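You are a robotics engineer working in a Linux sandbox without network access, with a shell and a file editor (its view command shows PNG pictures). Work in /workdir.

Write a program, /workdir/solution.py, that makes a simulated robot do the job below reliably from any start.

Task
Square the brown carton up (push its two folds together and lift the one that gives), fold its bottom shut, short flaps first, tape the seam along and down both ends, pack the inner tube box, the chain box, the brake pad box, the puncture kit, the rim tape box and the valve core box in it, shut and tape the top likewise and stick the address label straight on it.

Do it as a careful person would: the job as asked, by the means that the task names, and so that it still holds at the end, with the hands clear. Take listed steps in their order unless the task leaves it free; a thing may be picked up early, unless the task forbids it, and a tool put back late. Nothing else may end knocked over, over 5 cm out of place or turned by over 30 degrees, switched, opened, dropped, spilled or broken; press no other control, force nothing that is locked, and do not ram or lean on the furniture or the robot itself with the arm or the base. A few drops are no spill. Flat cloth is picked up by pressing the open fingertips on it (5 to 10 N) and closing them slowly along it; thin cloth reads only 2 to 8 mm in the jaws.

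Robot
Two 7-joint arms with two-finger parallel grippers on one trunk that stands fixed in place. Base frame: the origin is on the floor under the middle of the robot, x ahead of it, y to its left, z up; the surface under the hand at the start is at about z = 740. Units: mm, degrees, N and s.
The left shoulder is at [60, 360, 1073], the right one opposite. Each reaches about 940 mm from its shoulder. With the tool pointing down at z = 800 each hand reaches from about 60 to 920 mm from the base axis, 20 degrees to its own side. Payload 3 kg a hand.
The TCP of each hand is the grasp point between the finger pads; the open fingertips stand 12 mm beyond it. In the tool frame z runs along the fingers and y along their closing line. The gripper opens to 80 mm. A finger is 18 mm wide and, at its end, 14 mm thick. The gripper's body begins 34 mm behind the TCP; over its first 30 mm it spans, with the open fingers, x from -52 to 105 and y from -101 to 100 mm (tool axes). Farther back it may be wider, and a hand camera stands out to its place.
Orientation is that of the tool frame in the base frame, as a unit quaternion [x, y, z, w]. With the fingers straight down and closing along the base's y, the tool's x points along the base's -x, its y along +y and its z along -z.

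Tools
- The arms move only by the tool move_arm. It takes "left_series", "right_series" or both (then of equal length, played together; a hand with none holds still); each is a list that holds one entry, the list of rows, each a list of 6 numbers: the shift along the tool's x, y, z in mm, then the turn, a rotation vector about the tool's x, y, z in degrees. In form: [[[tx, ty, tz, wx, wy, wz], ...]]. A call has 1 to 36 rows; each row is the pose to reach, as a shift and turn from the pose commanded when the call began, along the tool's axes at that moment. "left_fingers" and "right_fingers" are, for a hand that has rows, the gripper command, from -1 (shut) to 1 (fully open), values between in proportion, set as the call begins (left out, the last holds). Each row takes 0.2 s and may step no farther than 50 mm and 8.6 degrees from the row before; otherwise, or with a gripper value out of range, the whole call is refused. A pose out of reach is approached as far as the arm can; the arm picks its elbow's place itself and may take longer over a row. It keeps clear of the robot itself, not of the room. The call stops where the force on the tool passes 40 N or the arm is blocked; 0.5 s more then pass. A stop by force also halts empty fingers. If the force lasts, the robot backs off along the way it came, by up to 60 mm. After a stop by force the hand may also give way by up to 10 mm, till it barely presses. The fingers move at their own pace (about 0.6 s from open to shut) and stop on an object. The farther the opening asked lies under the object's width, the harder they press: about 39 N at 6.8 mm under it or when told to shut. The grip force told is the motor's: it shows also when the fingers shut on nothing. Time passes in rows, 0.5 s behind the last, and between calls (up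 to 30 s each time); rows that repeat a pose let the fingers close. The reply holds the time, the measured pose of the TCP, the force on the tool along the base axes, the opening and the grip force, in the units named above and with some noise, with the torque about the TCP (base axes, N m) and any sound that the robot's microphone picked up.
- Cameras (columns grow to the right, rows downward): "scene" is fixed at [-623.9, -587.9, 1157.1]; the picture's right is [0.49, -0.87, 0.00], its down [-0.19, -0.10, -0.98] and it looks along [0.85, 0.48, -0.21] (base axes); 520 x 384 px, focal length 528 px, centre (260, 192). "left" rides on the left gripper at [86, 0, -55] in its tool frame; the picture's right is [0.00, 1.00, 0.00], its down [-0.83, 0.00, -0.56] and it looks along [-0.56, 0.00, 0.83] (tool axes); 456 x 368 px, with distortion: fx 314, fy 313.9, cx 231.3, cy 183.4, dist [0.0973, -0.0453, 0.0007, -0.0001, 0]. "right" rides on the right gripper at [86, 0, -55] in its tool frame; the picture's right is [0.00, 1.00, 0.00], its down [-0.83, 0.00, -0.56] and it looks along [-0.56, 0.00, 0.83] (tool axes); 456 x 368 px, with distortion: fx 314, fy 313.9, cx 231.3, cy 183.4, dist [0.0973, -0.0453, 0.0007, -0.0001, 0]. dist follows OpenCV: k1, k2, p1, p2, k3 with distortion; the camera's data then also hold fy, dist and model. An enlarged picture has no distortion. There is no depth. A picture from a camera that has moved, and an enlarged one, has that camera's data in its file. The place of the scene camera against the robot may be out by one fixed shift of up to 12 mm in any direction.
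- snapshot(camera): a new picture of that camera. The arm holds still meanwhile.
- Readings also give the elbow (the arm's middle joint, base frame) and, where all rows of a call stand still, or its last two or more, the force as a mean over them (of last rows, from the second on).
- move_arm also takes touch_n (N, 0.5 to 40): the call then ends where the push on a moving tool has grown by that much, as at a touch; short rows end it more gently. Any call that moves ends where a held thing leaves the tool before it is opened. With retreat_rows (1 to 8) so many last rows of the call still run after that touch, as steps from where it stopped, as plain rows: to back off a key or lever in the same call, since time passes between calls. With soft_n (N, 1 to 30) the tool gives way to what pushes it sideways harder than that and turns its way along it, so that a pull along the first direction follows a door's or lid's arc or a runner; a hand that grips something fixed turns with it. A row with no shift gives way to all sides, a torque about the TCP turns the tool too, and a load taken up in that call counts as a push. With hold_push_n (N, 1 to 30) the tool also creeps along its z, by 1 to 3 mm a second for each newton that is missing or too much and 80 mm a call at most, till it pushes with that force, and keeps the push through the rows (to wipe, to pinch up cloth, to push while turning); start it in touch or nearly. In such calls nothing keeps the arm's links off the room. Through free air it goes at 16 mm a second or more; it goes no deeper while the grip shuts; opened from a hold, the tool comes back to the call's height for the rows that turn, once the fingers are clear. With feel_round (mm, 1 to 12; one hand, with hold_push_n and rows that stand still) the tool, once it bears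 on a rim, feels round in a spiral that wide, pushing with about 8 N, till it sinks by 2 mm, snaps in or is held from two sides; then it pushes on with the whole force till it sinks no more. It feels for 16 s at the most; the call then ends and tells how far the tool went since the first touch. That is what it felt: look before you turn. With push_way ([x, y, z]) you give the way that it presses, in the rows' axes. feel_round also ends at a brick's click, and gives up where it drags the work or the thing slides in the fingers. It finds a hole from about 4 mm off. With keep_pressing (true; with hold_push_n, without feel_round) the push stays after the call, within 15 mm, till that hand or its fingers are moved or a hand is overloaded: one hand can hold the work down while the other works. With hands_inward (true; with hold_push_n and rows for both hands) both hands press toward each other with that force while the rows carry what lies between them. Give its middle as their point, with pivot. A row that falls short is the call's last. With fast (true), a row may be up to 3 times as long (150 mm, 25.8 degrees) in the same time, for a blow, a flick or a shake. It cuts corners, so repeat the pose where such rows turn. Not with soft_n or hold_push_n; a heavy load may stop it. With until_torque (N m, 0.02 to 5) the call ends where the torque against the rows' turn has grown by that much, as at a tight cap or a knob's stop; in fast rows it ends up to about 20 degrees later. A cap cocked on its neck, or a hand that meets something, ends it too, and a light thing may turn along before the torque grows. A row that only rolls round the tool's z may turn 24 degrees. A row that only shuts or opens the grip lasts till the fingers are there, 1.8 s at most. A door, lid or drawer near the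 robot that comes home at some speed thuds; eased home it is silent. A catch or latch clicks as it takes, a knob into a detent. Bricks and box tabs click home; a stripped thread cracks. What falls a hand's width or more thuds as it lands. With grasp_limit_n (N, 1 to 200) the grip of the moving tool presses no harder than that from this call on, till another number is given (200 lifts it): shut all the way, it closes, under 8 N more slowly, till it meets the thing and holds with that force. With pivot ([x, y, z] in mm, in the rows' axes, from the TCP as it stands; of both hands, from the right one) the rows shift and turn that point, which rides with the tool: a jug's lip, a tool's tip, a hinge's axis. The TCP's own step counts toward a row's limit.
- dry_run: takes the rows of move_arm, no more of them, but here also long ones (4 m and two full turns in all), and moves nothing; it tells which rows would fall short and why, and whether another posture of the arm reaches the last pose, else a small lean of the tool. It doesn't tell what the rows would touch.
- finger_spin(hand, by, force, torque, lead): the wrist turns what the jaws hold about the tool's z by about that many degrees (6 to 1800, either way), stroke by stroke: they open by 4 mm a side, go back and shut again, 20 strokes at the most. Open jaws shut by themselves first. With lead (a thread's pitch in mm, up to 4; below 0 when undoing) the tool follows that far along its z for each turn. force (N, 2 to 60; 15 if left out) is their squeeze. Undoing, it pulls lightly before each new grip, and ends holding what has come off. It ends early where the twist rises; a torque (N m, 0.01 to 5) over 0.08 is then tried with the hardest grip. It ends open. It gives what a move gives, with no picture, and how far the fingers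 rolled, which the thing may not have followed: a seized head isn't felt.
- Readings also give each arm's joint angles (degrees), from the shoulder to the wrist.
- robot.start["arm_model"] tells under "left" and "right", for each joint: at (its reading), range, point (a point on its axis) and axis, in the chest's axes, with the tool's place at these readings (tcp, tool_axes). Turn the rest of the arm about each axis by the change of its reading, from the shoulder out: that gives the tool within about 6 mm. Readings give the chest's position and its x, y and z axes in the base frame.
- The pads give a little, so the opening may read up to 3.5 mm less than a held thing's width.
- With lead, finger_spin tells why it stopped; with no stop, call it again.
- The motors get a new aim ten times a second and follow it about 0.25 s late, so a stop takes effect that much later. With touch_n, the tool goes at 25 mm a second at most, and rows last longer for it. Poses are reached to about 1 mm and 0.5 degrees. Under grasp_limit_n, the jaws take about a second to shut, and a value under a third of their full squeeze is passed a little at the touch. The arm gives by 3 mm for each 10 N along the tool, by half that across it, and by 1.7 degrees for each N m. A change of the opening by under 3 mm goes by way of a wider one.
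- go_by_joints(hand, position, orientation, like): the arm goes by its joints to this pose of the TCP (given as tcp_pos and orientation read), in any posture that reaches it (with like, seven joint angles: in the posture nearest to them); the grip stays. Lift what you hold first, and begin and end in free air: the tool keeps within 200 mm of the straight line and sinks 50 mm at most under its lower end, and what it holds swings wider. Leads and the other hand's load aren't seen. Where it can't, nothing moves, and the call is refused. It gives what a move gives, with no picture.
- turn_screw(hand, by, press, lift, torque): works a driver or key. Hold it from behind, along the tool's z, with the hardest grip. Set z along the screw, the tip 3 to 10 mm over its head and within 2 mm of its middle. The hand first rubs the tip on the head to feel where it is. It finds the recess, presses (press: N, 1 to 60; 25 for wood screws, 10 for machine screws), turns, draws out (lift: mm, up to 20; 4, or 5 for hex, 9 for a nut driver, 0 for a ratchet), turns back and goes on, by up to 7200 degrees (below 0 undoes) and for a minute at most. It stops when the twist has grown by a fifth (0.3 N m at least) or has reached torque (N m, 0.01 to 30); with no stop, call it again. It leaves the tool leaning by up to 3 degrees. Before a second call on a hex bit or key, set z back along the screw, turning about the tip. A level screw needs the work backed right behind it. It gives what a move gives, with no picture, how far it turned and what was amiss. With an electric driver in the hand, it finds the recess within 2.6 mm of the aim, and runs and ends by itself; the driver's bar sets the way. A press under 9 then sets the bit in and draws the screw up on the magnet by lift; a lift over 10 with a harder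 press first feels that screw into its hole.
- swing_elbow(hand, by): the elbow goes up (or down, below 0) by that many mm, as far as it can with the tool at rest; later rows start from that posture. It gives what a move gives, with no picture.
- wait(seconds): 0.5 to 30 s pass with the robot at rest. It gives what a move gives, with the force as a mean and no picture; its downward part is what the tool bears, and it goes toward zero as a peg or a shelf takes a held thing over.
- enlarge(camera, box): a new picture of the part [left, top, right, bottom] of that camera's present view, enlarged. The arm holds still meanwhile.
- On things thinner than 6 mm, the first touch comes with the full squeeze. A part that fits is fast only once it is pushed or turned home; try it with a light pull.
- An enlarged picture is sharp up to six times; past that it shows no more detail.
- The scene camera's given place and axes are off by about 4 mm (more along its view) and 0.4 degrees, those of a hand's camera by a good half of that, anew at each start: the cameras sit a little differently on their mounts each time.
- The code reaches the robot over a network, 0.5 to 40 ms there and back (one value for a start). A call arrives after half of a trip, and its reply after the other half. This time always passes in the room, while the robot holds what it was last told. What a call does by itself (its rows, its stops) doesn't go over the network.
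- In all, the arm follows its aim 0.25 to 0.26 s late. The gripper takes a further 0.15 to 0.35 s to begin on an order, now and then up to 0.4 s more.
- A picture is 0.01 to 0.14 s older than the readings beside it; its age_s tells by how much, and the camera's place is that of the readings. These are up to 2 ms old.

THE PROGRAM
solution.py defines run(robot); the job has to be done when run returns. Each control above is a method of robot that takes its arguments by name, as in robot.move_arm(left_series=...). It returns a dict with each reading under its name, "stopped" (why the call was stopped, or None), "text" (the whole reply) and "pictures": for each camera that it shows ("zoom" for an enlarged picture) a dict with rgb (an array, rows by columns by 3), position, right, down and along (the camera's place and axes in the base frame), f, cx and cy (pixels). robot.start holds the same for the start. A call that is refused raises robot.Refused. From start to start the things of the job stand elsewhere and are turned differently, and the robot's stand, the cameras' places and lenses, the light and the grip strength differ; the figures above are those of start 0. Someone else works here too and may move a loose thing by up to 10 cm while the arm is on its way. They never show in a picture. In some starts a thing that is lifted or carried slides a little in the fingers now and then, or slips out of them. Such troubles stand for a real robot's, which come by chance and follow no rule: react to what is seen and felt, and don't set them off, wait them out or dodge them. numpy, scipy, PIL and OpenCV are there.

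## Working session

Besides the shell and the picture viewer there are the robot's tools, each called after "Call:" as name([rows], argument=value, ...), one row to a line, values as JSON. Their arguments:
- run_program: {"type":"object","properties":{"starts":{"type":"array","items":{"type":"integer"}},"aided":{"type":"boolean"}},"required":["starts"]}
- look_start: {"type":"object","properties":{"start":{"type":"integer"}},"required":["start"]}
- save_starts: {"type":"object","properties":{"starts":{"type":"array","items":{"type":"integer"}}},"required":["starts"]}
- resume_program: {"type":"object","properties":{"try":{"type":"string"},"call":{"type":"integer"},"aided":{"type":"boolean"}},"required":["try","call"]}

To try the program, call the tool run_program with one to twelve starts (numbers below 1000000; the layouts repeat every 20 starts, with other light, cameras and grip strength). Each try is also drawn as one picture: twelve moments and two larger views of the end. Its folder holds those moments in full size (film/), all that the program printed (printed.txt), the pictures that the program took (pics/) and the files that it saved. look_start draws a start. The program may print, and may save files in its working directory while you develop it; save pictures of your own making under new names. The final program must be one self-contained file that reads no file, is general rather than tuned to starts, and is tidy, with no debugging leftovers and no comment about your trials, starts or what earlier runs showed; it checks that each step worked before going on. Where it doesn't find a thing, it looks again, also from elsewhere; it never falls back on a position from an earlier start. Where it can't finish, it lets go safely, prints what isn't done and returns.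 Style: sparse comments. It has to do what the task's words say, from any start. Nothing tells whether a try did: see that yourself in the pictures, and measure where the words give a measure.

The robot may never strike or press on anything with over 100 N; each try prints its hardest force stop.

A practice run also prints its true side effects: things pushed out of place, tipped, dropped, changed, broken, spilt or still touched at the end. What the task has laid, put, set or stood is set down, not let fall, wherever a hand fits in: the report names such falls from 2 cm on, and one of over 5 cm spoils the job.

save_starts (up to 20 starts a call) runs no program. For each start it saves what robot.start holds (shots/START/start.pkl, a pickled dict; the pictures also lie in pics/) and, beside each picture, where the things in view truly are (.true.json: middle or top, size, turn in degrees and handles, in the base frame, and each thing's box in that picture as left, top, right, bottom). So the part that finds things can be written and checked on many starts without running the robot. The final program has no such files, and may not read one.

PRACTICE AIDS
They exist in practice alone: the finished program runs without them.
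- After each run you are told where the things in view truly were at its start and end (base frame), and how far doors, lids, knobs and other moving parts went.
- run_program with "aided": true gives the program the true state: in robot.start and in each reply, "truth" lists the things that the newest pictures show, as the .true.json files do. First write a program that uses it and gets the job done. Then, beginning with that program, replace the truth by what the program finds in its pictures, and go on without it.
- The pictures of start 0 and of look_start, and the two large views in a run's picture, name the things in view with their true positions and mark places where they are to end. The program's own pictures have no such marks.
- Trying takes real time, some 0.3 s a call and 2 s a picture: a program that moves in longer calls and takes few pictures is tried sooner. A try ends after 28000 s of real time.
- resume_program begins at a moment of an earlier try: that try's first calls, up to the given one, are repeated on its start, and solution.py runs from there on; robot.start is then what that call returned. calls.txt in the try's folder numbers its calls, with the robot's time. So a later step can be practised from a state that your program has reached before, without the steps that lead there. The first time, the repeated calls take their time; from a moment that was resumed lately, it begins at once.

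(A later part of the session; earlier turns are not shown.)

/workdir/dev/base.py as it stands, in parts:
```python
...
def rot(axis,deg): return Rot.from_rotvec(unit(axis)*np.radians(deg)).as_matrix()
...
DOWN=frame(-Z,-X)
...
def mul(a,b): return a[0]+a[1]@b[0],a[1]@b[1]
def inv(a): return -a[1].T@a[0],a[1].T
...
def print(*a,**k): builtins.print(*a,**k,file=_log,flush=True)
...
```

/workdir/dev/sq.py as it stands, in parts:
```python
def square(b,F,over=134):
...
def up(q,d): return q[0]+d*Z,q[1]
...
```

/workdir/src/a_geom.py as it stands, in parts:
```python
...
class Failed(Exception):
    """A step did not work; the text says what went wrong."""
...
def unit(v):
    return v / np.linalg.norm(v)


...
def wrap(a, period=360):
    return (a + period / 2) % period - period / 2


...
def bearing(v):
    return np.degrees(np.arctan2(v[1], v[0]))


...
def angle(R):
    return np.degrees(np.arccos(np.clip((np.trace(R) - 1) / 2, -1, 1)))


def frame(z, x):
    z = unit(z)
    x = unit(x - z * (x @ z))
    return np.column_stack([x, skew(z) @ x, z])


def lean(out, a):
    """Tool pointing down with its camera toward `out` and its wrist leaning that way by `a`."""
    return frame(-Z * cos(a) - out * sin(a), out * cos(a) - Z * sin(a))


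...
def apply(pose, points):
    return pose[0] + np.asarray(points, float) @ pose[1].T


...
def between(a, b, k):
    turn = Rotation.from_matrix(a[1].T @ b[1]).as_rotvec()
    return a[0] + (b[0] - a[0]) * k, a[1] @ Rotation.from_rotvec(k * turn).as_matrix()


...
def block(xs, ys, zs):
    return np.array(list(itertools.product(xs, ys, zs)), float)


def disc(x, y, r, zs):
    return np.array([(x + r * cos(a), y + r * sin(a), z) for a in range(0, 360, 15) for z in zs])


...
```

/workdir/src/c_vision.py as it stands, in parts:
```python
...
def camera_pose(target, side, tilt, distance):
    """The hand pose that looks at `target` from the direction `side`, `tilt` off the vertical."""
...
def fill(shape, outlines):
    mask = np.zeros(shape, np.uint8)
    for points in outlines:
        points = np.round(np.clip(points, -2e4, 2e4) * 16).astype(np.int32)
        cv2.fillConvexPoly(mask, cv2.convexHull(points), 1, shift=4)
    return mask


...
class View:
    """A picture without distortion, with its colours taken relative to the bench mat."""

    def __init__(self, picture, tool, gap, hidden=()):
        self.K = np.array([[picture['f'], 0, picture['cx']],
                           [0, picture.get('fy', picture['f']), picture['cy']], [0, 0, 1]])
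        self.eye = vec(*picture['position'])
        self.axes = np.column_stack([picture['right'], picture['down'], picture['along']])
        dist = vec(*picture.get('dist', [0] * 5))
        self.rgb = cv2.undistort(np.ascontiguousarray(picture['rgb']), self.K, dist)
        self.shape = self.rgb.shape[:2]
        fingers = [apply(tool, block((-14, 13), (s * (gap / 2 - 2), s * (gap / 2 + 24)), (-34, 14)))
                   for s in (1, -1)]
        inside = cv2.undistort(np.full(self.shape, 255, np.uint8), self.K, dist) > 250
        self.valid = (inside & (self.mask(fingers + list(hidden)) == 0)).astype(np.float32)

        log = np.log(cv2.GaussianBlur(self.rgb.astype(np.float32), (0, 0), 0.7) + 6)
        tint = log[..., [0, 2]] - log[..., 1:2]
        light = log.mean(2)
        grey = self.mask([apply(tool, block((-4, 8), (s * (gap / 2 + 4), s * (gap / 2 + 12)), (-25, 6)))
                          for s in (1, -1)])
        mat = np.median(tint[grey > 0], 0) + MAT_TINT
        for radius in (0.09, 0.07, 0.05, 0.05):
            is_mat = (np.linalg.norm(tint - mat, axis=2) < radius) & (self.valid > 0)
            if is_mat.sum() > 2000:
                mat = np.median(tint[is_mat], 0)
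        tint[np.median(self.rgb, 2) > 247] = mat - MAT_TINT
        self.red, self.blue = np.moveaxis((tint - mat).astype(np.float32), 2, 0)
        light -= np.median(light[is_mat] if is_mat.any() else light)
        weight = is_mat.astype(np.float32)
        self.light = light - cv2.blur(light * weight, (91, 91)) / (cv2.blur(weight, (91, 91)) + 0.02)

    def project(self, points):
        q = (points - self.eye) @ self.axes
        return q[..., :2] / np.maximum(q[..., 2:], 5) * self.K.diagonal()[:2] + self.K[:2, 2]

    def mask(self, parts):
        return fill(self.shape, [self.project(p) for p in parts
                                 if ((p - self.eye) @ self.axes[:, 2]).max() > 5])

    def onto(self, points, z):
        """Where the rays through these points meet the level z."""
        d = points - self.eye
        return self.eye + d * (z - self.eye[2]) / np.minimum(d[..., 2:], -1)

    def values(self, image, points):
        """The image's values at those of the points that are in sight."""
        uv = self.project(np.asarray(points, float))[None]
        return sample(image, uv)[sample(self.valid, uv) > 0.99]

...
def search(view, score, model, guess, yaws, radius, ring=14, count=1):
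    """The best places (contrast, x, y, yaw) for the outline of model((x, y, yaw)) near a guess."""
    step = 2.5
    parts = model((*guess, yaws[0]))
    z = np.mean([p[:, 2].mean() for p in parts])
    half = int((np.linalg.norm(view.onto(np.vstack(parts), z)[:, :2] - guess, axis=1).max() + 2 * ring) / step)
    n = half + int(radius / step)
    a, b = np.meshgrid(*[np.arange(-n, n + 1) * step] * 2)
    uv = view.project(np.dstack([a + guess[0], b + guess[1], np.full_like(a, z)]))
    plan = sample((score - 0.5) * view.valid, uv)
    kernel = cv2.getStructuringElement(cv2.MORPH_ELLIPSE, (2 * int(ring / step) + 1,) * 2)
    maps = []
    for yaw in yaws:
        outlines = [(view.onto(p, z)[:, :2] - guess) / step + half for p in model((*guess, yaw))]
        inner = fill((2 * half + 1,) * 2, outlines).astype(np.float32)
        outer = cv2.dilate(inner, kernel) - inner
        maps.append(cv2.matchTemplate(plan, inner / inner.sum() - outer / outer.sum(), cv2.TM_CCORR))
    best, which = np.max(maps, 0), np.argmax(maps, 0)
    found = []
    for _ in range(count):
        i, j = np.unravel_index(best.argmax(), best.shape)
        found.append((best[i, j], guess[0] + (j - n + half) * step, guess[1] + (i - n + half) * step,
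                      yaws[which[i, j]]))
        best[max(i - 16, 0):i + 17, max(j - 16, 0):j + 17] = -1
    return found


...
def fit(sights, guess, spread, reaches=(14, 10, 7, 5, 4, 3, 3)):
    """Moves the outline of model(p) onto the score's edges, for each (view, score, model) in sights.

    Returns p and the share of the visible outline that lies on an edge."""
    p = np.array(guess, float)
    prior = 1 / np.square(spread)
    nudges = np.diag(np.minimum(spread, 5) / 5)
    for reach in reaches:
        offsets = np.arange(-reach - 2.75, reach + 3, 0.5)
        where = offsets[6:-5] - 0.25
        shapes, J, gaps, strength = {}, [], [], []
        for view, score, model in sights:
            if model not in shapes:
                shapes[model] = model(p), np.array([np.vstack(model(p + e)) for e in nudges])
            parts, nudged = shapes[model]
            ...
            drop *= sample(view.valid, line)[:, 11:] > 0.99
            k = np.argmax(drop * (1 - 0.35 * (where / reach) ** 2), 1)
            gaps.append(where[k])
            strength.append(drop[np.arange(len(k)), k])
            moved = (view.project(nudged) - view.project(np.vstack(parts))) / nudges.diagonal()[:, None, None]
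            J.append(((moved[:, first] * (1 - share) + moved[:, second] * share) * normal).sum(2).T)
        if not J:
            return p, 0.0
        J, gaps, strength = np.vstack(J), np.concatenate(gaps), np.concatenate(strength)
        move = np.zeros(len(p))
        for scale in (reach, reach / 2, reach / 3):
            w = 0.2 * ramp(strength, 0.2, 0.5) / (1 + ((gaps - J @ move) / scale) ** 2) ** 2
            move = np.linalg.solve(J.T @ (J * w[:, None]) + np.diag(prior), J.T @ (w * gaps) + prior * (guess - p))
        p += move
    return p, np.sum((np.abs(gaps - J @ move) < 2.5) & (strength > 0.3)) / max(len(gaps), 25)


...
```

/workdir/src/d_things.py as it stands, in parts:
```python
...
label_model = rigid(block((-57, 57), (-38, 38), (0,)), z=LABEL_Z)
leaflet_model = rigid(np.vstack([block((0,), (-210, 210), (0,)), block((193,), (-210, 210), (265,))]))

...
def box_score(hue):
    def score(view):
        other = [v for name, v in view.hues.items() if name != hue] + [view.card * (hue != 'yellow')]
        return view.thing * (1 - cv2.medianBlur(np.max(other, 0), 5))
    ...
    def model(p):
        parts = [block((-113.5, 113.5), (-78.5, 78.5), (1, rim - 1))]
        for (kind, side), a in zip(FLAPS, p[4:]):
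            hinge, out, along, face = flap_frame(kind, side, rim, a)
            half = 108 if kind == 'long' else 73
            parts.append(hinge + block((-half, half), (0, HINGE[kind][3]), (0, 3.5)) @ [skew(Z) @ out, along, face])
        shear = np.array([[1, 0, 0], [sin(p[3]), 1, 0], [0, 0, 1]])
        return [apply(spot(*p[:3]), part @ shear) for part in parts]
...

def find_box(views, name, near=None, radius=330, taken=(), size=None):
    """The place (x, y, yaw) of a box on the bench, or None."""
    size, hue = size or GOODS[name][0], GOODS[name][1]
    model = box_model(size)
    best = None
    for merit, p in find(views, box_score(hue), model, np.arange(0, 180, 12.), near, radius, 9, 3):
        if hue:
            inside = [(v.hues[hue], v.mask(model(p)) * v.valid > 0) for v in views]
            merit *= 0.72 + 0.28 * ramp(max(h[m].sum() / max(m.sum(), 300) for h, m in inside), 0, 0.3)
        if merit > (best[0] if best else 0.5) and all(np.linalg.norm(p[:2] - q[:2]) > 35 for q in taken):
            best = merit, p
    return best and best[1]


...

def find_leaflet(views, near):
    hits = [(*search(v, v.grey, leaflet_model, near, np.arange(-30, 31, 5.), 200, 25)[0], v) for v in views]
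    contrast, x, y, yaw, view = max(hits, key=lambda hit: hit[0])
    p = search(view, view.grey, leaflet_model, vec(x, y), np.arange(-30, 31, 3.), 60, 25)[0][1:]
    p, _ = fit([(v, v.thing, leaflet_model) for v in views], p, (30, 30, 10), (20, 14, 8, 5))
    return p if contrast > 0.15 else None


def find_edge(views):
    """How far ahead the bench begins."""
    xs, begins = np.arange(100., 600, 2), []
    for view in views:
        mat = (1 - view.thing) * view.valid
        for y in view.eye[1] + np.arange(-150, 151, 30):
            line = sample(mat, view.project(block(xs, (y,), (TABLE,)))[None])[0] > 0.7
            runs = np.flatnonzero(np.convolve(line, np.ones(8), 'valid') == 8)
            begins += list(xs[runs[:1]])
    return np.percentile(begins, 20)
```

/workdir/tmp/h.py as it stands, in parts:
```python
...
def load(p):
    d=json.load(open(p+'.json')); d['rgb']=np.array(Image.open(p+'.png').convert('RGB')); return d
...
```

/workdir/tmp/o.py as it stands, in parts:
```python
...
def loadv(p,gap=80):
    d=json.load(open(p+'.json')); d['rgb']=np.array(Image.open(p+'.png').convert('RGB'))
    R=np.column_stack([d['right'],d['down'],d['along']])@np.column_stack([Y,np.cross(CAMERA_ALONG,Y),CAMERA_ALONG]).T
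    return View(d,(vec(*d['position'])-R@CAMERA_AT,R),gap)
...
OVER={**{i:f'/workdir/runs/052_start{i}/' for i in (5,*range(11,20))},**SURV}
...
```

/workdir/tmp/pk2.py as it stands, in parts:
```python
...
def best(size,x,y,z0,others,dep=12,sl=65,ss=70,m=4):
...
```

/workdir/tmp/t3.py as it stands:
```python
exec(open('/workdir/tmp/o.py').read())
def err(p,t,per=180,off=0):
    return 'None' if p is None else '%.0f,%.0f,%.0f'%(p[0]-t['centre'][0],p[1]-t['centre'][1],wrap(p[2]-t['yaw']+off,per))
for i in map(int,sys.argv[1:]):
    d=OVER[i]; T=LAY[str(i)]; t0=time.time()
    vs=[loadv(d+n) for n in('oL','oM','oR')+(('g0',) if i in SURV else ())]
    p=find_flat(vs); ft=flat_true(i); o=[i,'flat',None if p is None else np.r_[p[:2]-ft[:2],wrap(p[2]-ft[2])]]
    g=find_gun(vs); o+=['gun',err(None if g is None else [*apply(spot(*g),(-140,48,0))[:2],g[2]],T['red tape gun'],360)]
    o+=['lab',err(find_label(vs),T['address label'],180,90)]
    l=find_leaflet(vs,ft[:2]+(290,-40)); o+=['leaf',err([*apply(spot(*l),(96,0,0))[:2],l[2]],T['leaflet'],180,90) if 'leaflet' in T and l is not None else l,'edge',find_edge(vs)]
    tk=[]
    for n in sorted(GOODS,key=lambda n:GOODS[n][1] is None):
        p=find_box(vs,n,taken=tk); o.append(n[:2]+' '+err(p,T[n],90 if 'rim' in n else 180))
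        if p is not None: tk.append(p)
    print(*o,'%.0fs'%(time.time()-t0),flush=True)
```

View /workdir/tmp/m.png

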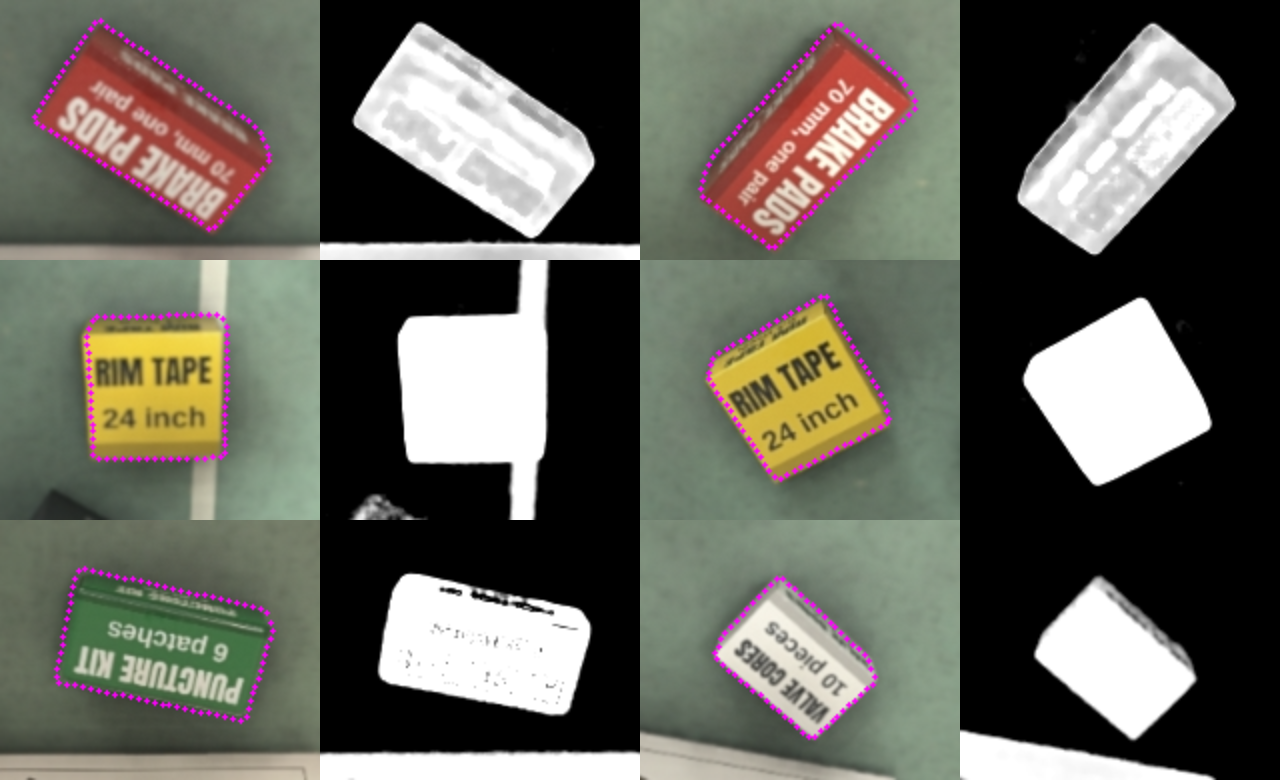

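```bash
cd /workdir; python3 - <<'E'
s=open('src/c_vision.py').read()
s=s.replace("""    step = 2.5
    parts = model((*guess, yaws[0]))
    z = np.mean([p[:, 2].mean() for p in parts])
    half = int((np.linalg.norm(view.onto(np.vstack(parts), z)[:, :2] - guess, axis=1).max() + 2 * ring) / step)
""","""    parts = model((*guess, yaws[0]))
    z = np.mean([p[:, 2].mean() for p in parts])
    extent = min(np.linalg.norm(view.onto(np.vstack(parts), z)[:, :2] - guess, axis=1).max(), 500)
    step = np.clip(extent / 25, 3.5, 8)
    half = int((extent + 2 * ring) / step)
""")
s=s.replace("(2 * int(ring / step) + 1,) * 2","(2 * round(ring / step) + 1,) * 2")
s=s.replace("best[max(i - 16, 0):i + 17, max(j - 16, 0):j + 17] = -1","best[max(i - 11, 0):i + 12, max(j - 11, 0):j + 12] = -1")
s=s.replace("""    Returns p and the share of the visible outline that lies on an edge.\"\"\"
    p = np.array(guess, float)
    prior = 1 / np.square(spread)
""","""    Returns p and the share of the visible outline that lies on an edge. Blur may swell the outline evenly.\"\"\"
    p = np.array(guess, float)
    prior = 1 / np.square([*spread, 0.7])
""")
s=s.replace("""        J, gaps, strength = np.vstack(J), np.concatenate(gaps), np.concatenate(strength)
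        move = np.zeros(len(p))
""","""        gaps, strength = np.concatenate(gaps), np.concatenate(strength)
        J = np.column_stack([np.vstack(J), np.ones(len(gaps))])
        move, pull = np.zeros(len(prior)), prior * np.append(guess - p, 0.7)
""")
s=s.replace("J.T @ (w * gaps) + prior * (guess - p))\n        p += move","J.T @ (w * gaps) + pull)\n        p += move[:-1]")
s=s.replace("""    def __init__(self, picture, tool, gap, hidden=()):""","""    def __init__(self, picture, tool, gap, mount=np.zeros(6), hidden=()):""")
s=s.replace("""        self.eye = vec(*picture['position'])
        self.axes = np.column_stack([picture['right'], picture['down'], picture['along']])
""","""        self.tool = tool
        self.told = vec(*picture['position']), np.column_stack([picture['right'], picture['down'], picture['along']])
        self.eye, self.axes = self.mounted(mount)
""")
s=s.replace("""    def project(self, points):""","""    def mounted(self, mount):
        \"\"\"The camera's pose, given how it is shifted and turned on its mount.\"\"\"
        return mul(self.told, (mount[:3], Rotation.from_rotvec(mount[3:], degrees=True).as_matrix()))

    def project(self, points):""")
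open('src/c_vision.py','w').write(s)
s=open('src/d_things.py').read()
s=s.replace("[view.card * (hue != 'yellow')]","[view.card * (hue not in ('yellow', 'red'))]")
a=s.index("def find_leaflet"); b=s.index("def find_edge")
s=s[:a]+'''def find_leaflet(views, near):
    """The place of the foot of the slanting leaflet behind the work, or None."""
    yaws = np.arange(-25, 26, 5.)
    scores = [(v, (v.thing + v.grey) / 2) for v in views]
    hits = [(*search(v, s, leaflet_model, near, yaws, 200, 25)[0], v, s) for v, s in scores]
    _, x, y, _, view, score = max(hits, key=lambda hit: hit[0])
    contrast, *p = search(view, score, leaflet_model, vec(x, y), yaws, 60, 25)[0]
    p, _ = fit([(v, v.thing, leaflet_model) for v in views], p, (30, 30, 10), (20, 14, 8, 5))
    return p if contrast > 0.15 else None


'''+s[b:]
s=s.replace("block((193,), (-210, 210), (265,))","block((80,), (-210, 210), (110,))")
s=s.replace("def find_box(views, name, near=None, radius=330, taken=(), size=None):","def find_box(views, name, free, near=None, radius=330, size=None):")
s=s.replace("all(np.linalg.norm(p[:2] - q[:2]) > 35 for q in taken)","free(p)").replace("(best[0] if best else 0.5)","(best[0] if best else 0.6)")
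s=s.replace('"""The place (x, y, yaw) of a box on the bench, or None."""','"""The place (x, y, yaw) of a box on the bench among those that `free` accepts, or None."""')
open('src/d_things.py','w').write(s)
s=open('tmp/t3.py').read().replace("find_box(vs,n,taken=tk)","find_box(vs,n,lambda p:all(np.linalg.norm(p[:2]-q[:2])>35 for q in tk))"); open('tmp/t3.py','w').write(s)
E
(python3 tmp/t3.py 0 1 2 3 4 5 6 7 8 9 > tmp/o1 2>&1 & python3 tmp/t3.py 10 11 12 13 14 15 16 17 18 19 > tmp/o2 2>&1; wait); cat tmp/o1 tmp/o2
```

```text
0 flat [-1.9 -1.   0. ] gun -2,-2,0 lab -3,-3,1 leaf -1,-8,-1 edge 298.0 pu -1,-3,-1 ri -1,-2,-2 br -3,-3,-0 in -1,-2,-0 va -0,-2,1 ch -1,-2,-0 5s
1 flat [ 0.1 -3.5 -0.2] gun 1,0,-0 lab -1,-2,0 leaf 5,-1,-1 edge 300.0 pu 2,-3,1 ri 1,1,1 br 1,-5,0 in -0,-6,-0 va 4,-5,-3 ch 480,-108,-63 5s
2 flat [ 0.  -1.5  0.7] gun 3,-1,0 lab 3,1,-0 leaf 5,-3,0 edge 246.0 pu 2,-3,-2 ri -2,-1,-1 br 2,-4,-0 in -3,-1,1 va -3,-1,-0 ch -3,-0,-0 4s
3 flat [ 0.9 -0.4 -1.1] gun -2,0,0 lab -1,0,1 leaf 16,-156,0 edge 348.0 pu 4,-0,-0 ri 4,-0,-1 br 5,-0,-0 in 3,0,-1 va 4,-1,-1 ch 3,-0,-1 4s
4 flat [-0.8  1.9  0. ] gun 0,3,-0 lab -1,1,-0 leaf 1,2,1 edge 248.0 pu -2,2,-2 ri -0,1,-1 br -2,-2,0 in -1,-1,-0 va -2,-0,6 ch -1,-3,-1 4s
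5 flat [-0.8  3.   0.4] gun -0,3,0 lab -0,2,-0 leaf [774.7 -14.5   6. ] edge 306.0 pu -2,-1,-1 ri -2,-1,-0 br -2,-3,1 in -2,-3,0 va -2,-1,2 ch -3,-1,-1 4s
6 flat [-0.8  0.8 -0.4] gun -1,0,-0 lab -2,-1,-0 leaf 4,2,-0 edge 346.0 pu 1,0,0 ri 2,1,0 br -0,0,0 in 1,0,0 va 1,1,-0 ch 1,1,0 4s
7 flat [-0.8 -0.1 -0.4] gun -3,0,0 lab -4,-0,-0 leaf 2,0,-0 edge 346.0 pu -1,-2,-1 ri -0,-2,0 br -1,-1,0 in -1,-3,0 va 0,-2,-1 ch -1,-2,0 4s
8 flat [-0.1 -0.5 -0.2] gun -1,-1,-0 lab -1,-1,-0 leaf 2,-85,-0 edge 398.0 pu -0,-3,-1 ri 1,-3,-2 br 1,-3,0 in -0,-2,-0 va 1,-2,-2 ch -1,-2,-0 5s
9 flat [ 2.1 -0.5  0.3] gun 2,2,0 lab 2,3,1 leaf 4,-1,0 edge 346.0 pu 0,-1,-1 ri -2,-5,1 br -2,-4,0 in -2,-5,-0 va -2,-4,0 ch -2,-4,1 5s
10 flat [-0.4 -0.7 -0.1] gun 0,0,1 lab 0,1,-0 leaf [826.   -9.1  14.8] edge 348.0 pu -0,-0,-1 ri 1,-2,-1 br 1,-1,0 in 0,-1,0 va 1,-0,-1 ch 0,-1,-0 5s
11 flat [-0.5  0.4  0.2] gun -1,-1,-0 lab -2,-2,-0 leaf [843.6  -8.9   5.3] edge 396.0 pu -1,-1,-0 ri 0,-1,-0 br -1,-1,2 in 1,-1,-0 va -1,-1,-0 ch 1,-2,1 4s
12 flat [-0.5  2.  -0.1] gun 1,2,-0 lab 0,4,-0 leaf 2,3,0 edge 310.0 pu 0,-3,0 ri 0,-1,-0 br -0,-0,-1 in -0,-2,1 va 1,-1,-1 ch -2,-0,-0 4s
13 flat [-1.7 -0.4  0.2] gun -0,1,1 lab -1,1,-0 leaf [843.9 275.9  -7.1] edge 308.0 pu -1,-3,-0 ri -2,-2,-0 br -0,1,-6 in -1,-1,0 va 1,-1,1 ch 492,-438,-34 4s
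14 flat [-3.5  0.5  0.1] gun -1,0,0 lab -3,-2,0 leaf [778.6 -41.1  15.2] edge 308.0 pu -2,0,-0 ri -1,1,-1 br -2,-1,1 in -2,0,-0 va -1,3,-5 ch -4,2,0 4s
15 flat [-1.9 -1.6  0.5] gun 0,-2,0 lab 0,-2,-0 leaf [787.6 -65.7  13.6] edge 310.0 pu -2,-3,-1 ri -3,-4,-0 br -3,-1,-0 in -1,-4,-1 va -2,-2,-0 ch -4,-1,-1 4s
16 flat [-2.9  0.3 -0.4] gun -2,0,0 lab -2,-0,-0 leaf None edge 446.0 pu -2,3,-0 ri -3,0,-2 br -1,-1,-0 in -2,-1,0 va -1,-1,-1 ch -1,-1,1 4s
17 flat [-2.4 -1.1  0.5] gun -2,-2,-0 lab -3,-3,-0 leaf [792.2  64.9   5.4] edge 308.0 pu -6,2,-1 ri -2,-3,-0 br -4,3,-0 in -5,2,-0 va -6,4,2 ch -4,2,2 4s
18 flat [ 0.3 -0.3 -0.8] gun -2,0,1 lab -2,0,0 leaf None edge 398.0 pu 1,-1,-0 ri None br 1,-1,1 in 1,-1,0 va 1,0,2 ch 1,-2,-0 4s
19 flat [-3.8 -2.3 -0.2] gun -2,-3,0 lab None leaf [768.1 -81.9  -6.6] edge 308.0 pu -3,-4,-3 ri -3,-3,2 br -1,0,1 in -1,-3,2 va 1,1,-0 ch 0,2,0 3s
```

```bash
cd /workdir; cat > src/b_arm.py <<'E'

# ---------------------------------------------------------------- arms and room

def solid(pose, xs, ys, zs, radius=0):
    """A box in the frame `pose`, widened in x and y by `radius` with round corners."""
    low, high = np.array([xs, ys, zs], float).T
    return mul(pose, ((low + high) / 2, np.eye(3))), (high - low) / 2, radius


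def clearance(points, solids):
    """The least distance from the points to the solids, negative inside, 60 at most."""
    least = 60.0
    for (centre, R), half, radius in solids:
        q = np.abs((points - centre) @ R) - half
        q = q[(q < least + radius).all(1)]
        if len(q):
            flat = np.hypot(*np.maximum(q[:, :2], 0).T) + np.minimum(q[:, :2].max(1), 0) - radius
            d = np.hypot(np.maximum(flat, 0), np.maximum(q[:, 2], 0)) + np.minimum(np.maximum(flat, q[:, 2]), 0)
            least = min(least, d.min())
    return least


def crowding(points, solids, want=15):
    return max(0.0, want - clearance(points, solids)) ** 2 * 45 / want ** 2


def wire(corners, step=11):
    """Points along all lines between the corners."""
    lines = [np.linspace(a, b, int(np.linalg.norm(a - b) / step) + 2) for a, b in itertools.combinations(corners, 2)]
    points = np.vstack(lines)
    return points[np.unique(np.round(points / step), axis=0, return_index=True)[1]]


HAND_PARTS = (np.vstack([block((-22, 22), (-101, 101), (-34,)), block((-30, 30), (-101, 101), (-64, -98))]),
              block((-52, -30), (-22, 22), (-38, -78)),
              np.vstack([block((x,), (-15, 15), (z,)) for x, z in ((89, -51), (105, -64), (70, -58), (90, -85), (30, -73))]),
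              disc(0, 0, 50, (-105, -150, -200))[::2])
HAND_POINTS = np.vstack([*HAND_PARTS, *(wire(part, 14) for part in HAND_PARTS[:3])])


def hand_points(pose, gap):
    fingers = [(x, s * (gap / 2 + y), z) for s in (1, -1) for x in (-9, 0, 9)
               for y, z in ((0, 12), (14, 12), (15, 0), (19, -11), (24, -22))]
    return apply(pose, np.vstack([HAND_POINTS, fingers]))


def choose(options, troubles):
    """Of (cost, option) pairs, the total and option with the least cost plus the sum of troubles(option)."""
    best = np.inf, None
    for cost, option in sorted(options, key=lambda pair: pair[0]):
        if cost >= best[0]:
            break
        for more in troubles(option):
            cost += more
            if cost >= best[0]:
                break
        else:
            best = cost, option
    return best


class Arm:
    """The kinematics of one arm, for many poses at once."""

    def __init__(self, start, hand):
        model, chest = start['arm_model'][hand], vec(*start['chest position'])
        self.at = vec(*model['at'])
        self.low, self.high = np.array(model['range'], float).T
        self.points = np.array(model['point']) + chest
        self.axes = np.array([unit(vec(*a)) for a in model['axis']])
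        tool = np.array(model['tool_axes'], float)
        self.tool = vec(*model['tcp']) + chest, frame(tool[2], tool[0])
        self.shoulder, self.sense = self.points[0], np.sign(self.axes[0][2])

    def forward(self, q):
        R, t, points, axes = np.tile(np.eye(3), (len(q), 1, 1)), np.zeros((len(q), 3)), [], []
        for point, axis, a in zip(self.points, self.axes, (q - self.at).T):
            points.append(R @ point + t)
            axes.append(R @ axis)
            R = R @ rot(axis, a[:, None, None])
            t = points[-1] - R @ point
        return R @ self.tool[0] + t, R @ self.tool[1], np.stack(points, 1), np.stack(axes, 1)

    def split(self, pose):
        """The pose as the arm's bearing, a tilt from the vertical and a twist within the last joint's range."""
        z = pose[1][:, 2]
        towards = bearing(pose[0] - 207 * z - self.shoulder)
        tilt = vec(z[1], -z[0], 0) / np.sinc(np.arccos(np.clip(-z[2], -1, 1)) / np.pi)
        twist = bearing(Rotation.from_rotvec(-tilt).apply(-pose[1][:, 0]))
        middle = towards + 45 * self.sense
        return towards, tilt, middle + wrap(twist - middle)

    def solve(self, poses, seed=None):
        """Joint angles for the poses, and how far each falls short."""
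        if seed is None:
            seed = [(self.sense * b, 0, 0, 120, 0, 60, self.sense * (b - t)) for b, _, t in map(self.split, poses)]
        q = np.clip(np.array(seed, float), self.low + 1, self.high - 1)
        goal, turn = np.array([p for p, _ in poses]), np.array([R for _, R in poses])
        for k in range(26):
            p, R, points, axes = self.forward(q)
            error = np.hstack([(goal - p) / 300, Rotation.from_matrix(turn @ R.transpose(0, 2, 1)).as_rotvec()])
            J = np.concatenate([np.cross(axes, p[:, None] - points) / 300, axes], 2).transpose(0, 2, 1)
            back = J.transpose(0, 2, 1) @ np.linalg.inv(J @ J.transpose(0, 2, 1) + 1e-3 * np.eye(6))
            u = (2 * q - self.low - self.high) / (self.high - self.low)
            ease = (-0.2 * (u ** 5 + vec(0, 0, 0.5, 0, 0, 0, 0) * u) * (k < 20))[..., None]
            step = (back @ (error[..., None] - J @ ease) + ease)[..., 0]
            step *= 0.35 / np.maximum(np.abs(step).max(1, keepdims=True), 0.35)
            q = np.clip(q + np.degrees(step), self.low + 1, self.high - 1)
        return q, 300 * np.linalg.norm(error, axis=1)

    def strain(self, poses, seed=None):
        """Zero if the poses are reached with room to spare, and more the closer they are to the arm's limits."""
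        q, short = self.solve(poses, seed)
        spare = np.column_stack([q - self.low, self.high - q, (q[:, 3] - 35) / 2, (q[:, 5] - 5) / 2]).min(1)
        return (np.maximum(10 - spare, 0) ** 2 / 3 + 8 * np.maximum(short - 1, 0)).max()


class Robot:
    """Moves the hands along poses in the base frame and takes pictures."""

    def __init__(self, robot):
        self.robot, self.reply = robot, robot.start
        self.arm = {h: Arm(robot.start, h) for h in HANDS}
        self.aim = {h: self.pose(h) for h in HANDS}
        self.mount = {h: np.zeros(6) for h in HANDS}

    def pose(self, hand):
        return vec(*self.reply[hand + '_tcp_pos']), Rotation.from_quat(self.reply[hand + '_orientation']).as_matrix()

    def force(self, hand):
        return vec(*self.reply[hand + '_ft_force'])

    def gap(self, hand):
        return self.reply[hand + '_finger_gap']

    def settle(self, hand):
        """Takes the hand's aim from where it stands, allowing for how the arm gives under load."""
        (p, R), force = self.pose(hand), self.force(hand)
        self.aim[hand] = p - R @ (R.T @ force * (0.15, 0.15, 0.3)) * (np.linalg.norm(force) > 2), R

    def move(self, left=None, right=None, gaps=None, step=40, turn=7.5, hold=0, **options):
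        """Moves the hands together through a pose or a list of poses; False if a touch ended the move.

        gaps: the opening of both moving hands, or a dict by hand."""
        ways = {h: w if isinstance(w, list) else [w] for h, w in zip(HANDS, (left, right)) if w is not None}
        if not isinstance(gaps, dict):
            gaps = {} if gaps is None else dict.fromkeys(ways, gaps)
        ways = {h: [self.aim[h]] + ways.get(h, [self.aim[h]]) for h in {**ways, **gaps}}
        rows = {h: [] for h in ways}
        for i in range(max(map(len, ways.values())) - 1):
            legs = {h: (w[min(i, len(w) - 1)], w[min(i + 1, len(w) - 1)]) for h, w in ways.items()}
            n = int(max(max(np.linalg.norm(b[0] - a[0]) / step, angle(a[1].T @ b[1]) / turn)
                        for a, b in legs.values()) - 1e-3) + 1
            for h, (a, b) in legs.items():
                rows[h] += [between(a, b, (k + 1) / n) for k in range(n)]
        rows = {h: r + r[-1:] * hold for h, r in rows.items()}
        while any(rows.values()):
            n = min([k for h, r in rows.items() for k, (_, R) in enumerate(r) if angle(self.aim[h][1].T @ R) > 170] + [36])
            call = {h + '_fingers': float(np.clip(gap / 40 - 1, -1, 1)) for h, gap in gaps.items()}
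            for h, r in rows.items():
                local = [mul(inv(self.aim[h]), pose) for pose in r[:n]]
                call[h + '_series'] = [[np.r_[p, Rotation.from_matrix(R).as_rotvec(degrees=True)].tolist() for p, R in local]]
                self.aim[h], rows[h] = r[:n][-1], r[n:]
            self.reply = self.robot.move_arm(**call, **options)
            short = [h for h in rows if np.linalg.norm(self.pose(h)[0] - self.aim[h][0]) > 14
                     or angle(self.pose(h)[1].T @ self.aim[h][1]) > 6]
            if self.reply['stopped'] or short:
                for h in HANDS if self.reply['stopped'] else short:
                    self.settle(h)
                if self.reply['stopped'] and 'touch_n' in options:
                    return False
                raise Failed(self.reply['stopped'] or f'the {short[0]} hand fell short of a pose')
        return True

    def go(self, hand, pose, seed=None):
        """Goes to a pose by the joints, into the posture that the arm's model picks."""
        q = self.arm[hand].solve([pose], seed and [seed])[0][0]
        try:
            self.reply = self.robot.go_by_joints(hand=hand, position=pose[0].tolist(), like=q.tolist(),
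                                                 orientation=Rotation.from_matrix(pose[1]).as_quat().tolist())
        except self.robot.Refused as refusal:
            raise Failed(str(refusal))
        self.settle(hand)
        if self.reply['stopped']:
            raise Failed(self.reply['stopped'])

    def travel(self, left=None, right=None, gaps=None, above=TABLE + 130):
        """Moves empty hands through free air: up, across with every part over the level `above`, and down."""
        ways = {}
        for hand, goal in zip(HANDS, (left, right)):
            if goal is not None:
                self.settle(hand)
                ends = [np.r_[pose[0], tilt, twist] for pose in (self.aim[hand], goal)
                        for _, tilt, twist in [self.arm[hand].split(pose)]]
                poses = [(v[:3], Rotation.from_rotvec(v[3:6]).as_matrix() @ rot(Z, v[6]) @ DOWN)
                         for v in np.linspace(*ends, 4)]
                ways[hand] = [up(pose, max(0, above - hand_points(pose, 80)[:, 2].min())) for pose in poses]
        try:
            self.move(**ways, gaps=gaps, step=48, turn=8.4)
        except Failed:
            if self.reply['stopped']:
                raise
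            for hand, way in ways.items():
                self.go(hand, up(way[-1], 50))
        goals = {hand: goal for hand, goal in zip(HANDS, (left, right)) if goal is not None}
        if any(np.linalg.norm(goal[0] - self.aim[hand][0]) > 0.5 for hand, goal in goals.items()):
            self.move(**goals)

    def look(self, hand):
        self.reply = self.robot.snapshot(camera=hand)
        other = HANDS[hand == 'left']
        tool, gap = self.pose(other), self.gap(other)
        hidden = [apply(tool, part * 1.1) for part in (*HAND_PARTS, block((-12, 12), (-gap / 2 - 20, gap / 2 + 20), (-34, 14)))]
        return View(self.reply['pictures'][hand], self.pose(hand), self.gap(hand), self.mount[hand], hidden)

E
python3 - <<'E'
s=open('/workdir/src/c_vision.py').read()
s=s.replace("""        return fill(self.shape, [self.project(p) for p in parts
                                 if ((p - self.eye) @ self.axes[:, 2]).max() > 5])""","""        return fill(self.shape, [self.project(p) for p in parts
                                 if ((p - self.eye) @ self.axes[:, 2]).min() > 5])""")
open('/workdir/src/c_vision.py','w').write(s)
E
cat > tmp/t5.py <<'E'
exec(open('/workdir/tmp/o.py').read())
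st=pickle.load(open('shots/2/start.pkl','rb')); ARM={h:Arm(st,h) for h in HANDS}
print(len(HAND_POINTS))
for h in HANDS:
    for pose in [(vec(400,0,900),DOWN),(vec(540,0,900),lean(X,28)),(vec(240,0,900),lean(-X,28)),camera_pose(vec(440,40,740),-X,14,495),camera_pose(vec(680,40,740),-X,25,495),camera_pose(vec(420,100,880),Y*(1 if h=='left' else -1),36,440)]:
        t=time.time(); q,e=ARM[h].solve([pose]); print(h,pose[0],np.round(ARM[h].split(pose)[2]),np.round(q[0]),e,round(ARM[h].strain([pose])),'%.3f'%(time.time()-t))
        _,tl,tw=ARM[h].split(pose); assert np.allclose(Rotation.from_rotvec(tl).as_matrix()@rot(Z,tw)@DOWN,pose[1],atol=1e-6)
v=loadv(OVER[2]+'oM'); print(v.axes, camera_pose(vec(560,0,740),-X,14,495), v.tool)
E
python3 tmp/t5.py
```

```text
495
left [400.   0. 900.] 0.0 [ 47.   7.  -1. 138.   0.  35.  47.] [0.] 0 0.069
left [540.   0. 900.] -180.0 [  28.   34.    5.   94.   13.   77. -153.] [0.] 0 0.065
left [240.   0. 900.] -0.0 [ 57.  -7.  10. 157. -56.  30. 117.] [0.] 22 0.069
left [ 382.   40. 1139.] 0.0 [ 39.  -9.   0. 117.  13.  88.  37.] [0.] 0 0.065
left [ 547.    40.  1120.6] 0.0 [32.  9. -0. 98.  5. 81. 31.] [0.] 0 0.062
left [ 420.   270.9 1183.8] -90.0 [ 13. -35.  -0. 135.   2.  79. -77.] [0.] 0 0.065
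right [400.   0. 900.] 0.0 [ 47.   7.  -1. 138.   0.  35.  47.] [0.] 0 0.064
right [540.   0. 900.] 180.0 [  29.   34.    5.   93.   13.   77. -153.] [0.] 0 0.059
right [240.   0. 900.] 0.0 [ 57.  -7.  10. 157. -56.  30. 117.] [0.] 22 0.061
right [ 382.   40. 1139.] 0.0 [ 45.   0.   0. 107.  14.  88.  43.] [0.] 0 0.064
right [ 547.    40.  1120.6] 0.0 [38. 18. -0. 86.  6. 83. 37.] [0.] 0 0.059
right [ 420.   -70.9 1183.8] 90.0 [ 38. -19.   0. 122.   2.  75. -52.] [0.] 0 0.059
[[-0.   1.   0.2]
 [ 1.   0.   0. ]
 [ 0.   0.2 -1. ]] (array([ 502.,    0., 1139.]), array([[-0.9,  0. , -0.3],
       [ 0. ,  1. ,  0. ],
       [ 0.3,  0. , -0.9]])) (array([ 501.8,   -0.2, 1135.7]), array([[-0.9, -0. , -0.3],
       [-0. ,  1. ,  0. ],
       [ 0.3,  0. , -0.9]]))
```

```bash
cd /workdir; ls; ls src dev tmp runs | head -150; wc -l src/*.py dev/*.py
```

```text
dev
pics
runs
shots
solution.py
src
start0
tmp
dev:
base.py
e1.py
kin.py
mk.sh
sq.py
vis.py

runs:
002_start1
003_start2
004_start2
005_start2
006_start2
007_start2
008_start2
009_start2
010_start2
011_start2
012_start2
013_start2
014_start2
015_start2
016_start2
017_start2
018_start2
019_start2
020_start2
021_start2
022_start2
023_start2
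024_start2
025_start2
026_start2
027_start2
028_start2
029_start2
030_start2
031_start2
032_start2
033_start2
034_start2
035_start2
036_start2
037_start2
038_start2
039_start2
040_start2
041_start2
042_start2
043_start2
044_start2
045_start2
046_start2
047_start2
048_start2
049_start2
050_start0
051_start1
051_start10
051_start2
051_start3
051_start4
051_start5
051_start6
051_start7
051_start8
051_start9
052_start11
052_start12
052_start13
052_start14
052_start15
052_start16
052_start17
052_start18
052_start19
052_start5

src:
a_geom.py
b_arm.py
c_vision.py
d_things.py

tmp:
col.py
h.py
k1.py
k2.py
lay.py
lays.json
lays.py
m.png
m2.png
mont.py
o.py
o1
o2
p.sh
pk.py
pk2.py
plot.py
t1.py
t2.py
t3.py
t4.py
t5.py
v.sh
  127 src/a_geom.py
  215 src/b_arm.py
  223 src/c_vision.py
  135 src/d_things.py
  111 dev/base.py
   24 dev/e1.py
   46 dev/kin.py
  258 dev/sq.py
   23 dev/vis.py
 1162 total
```

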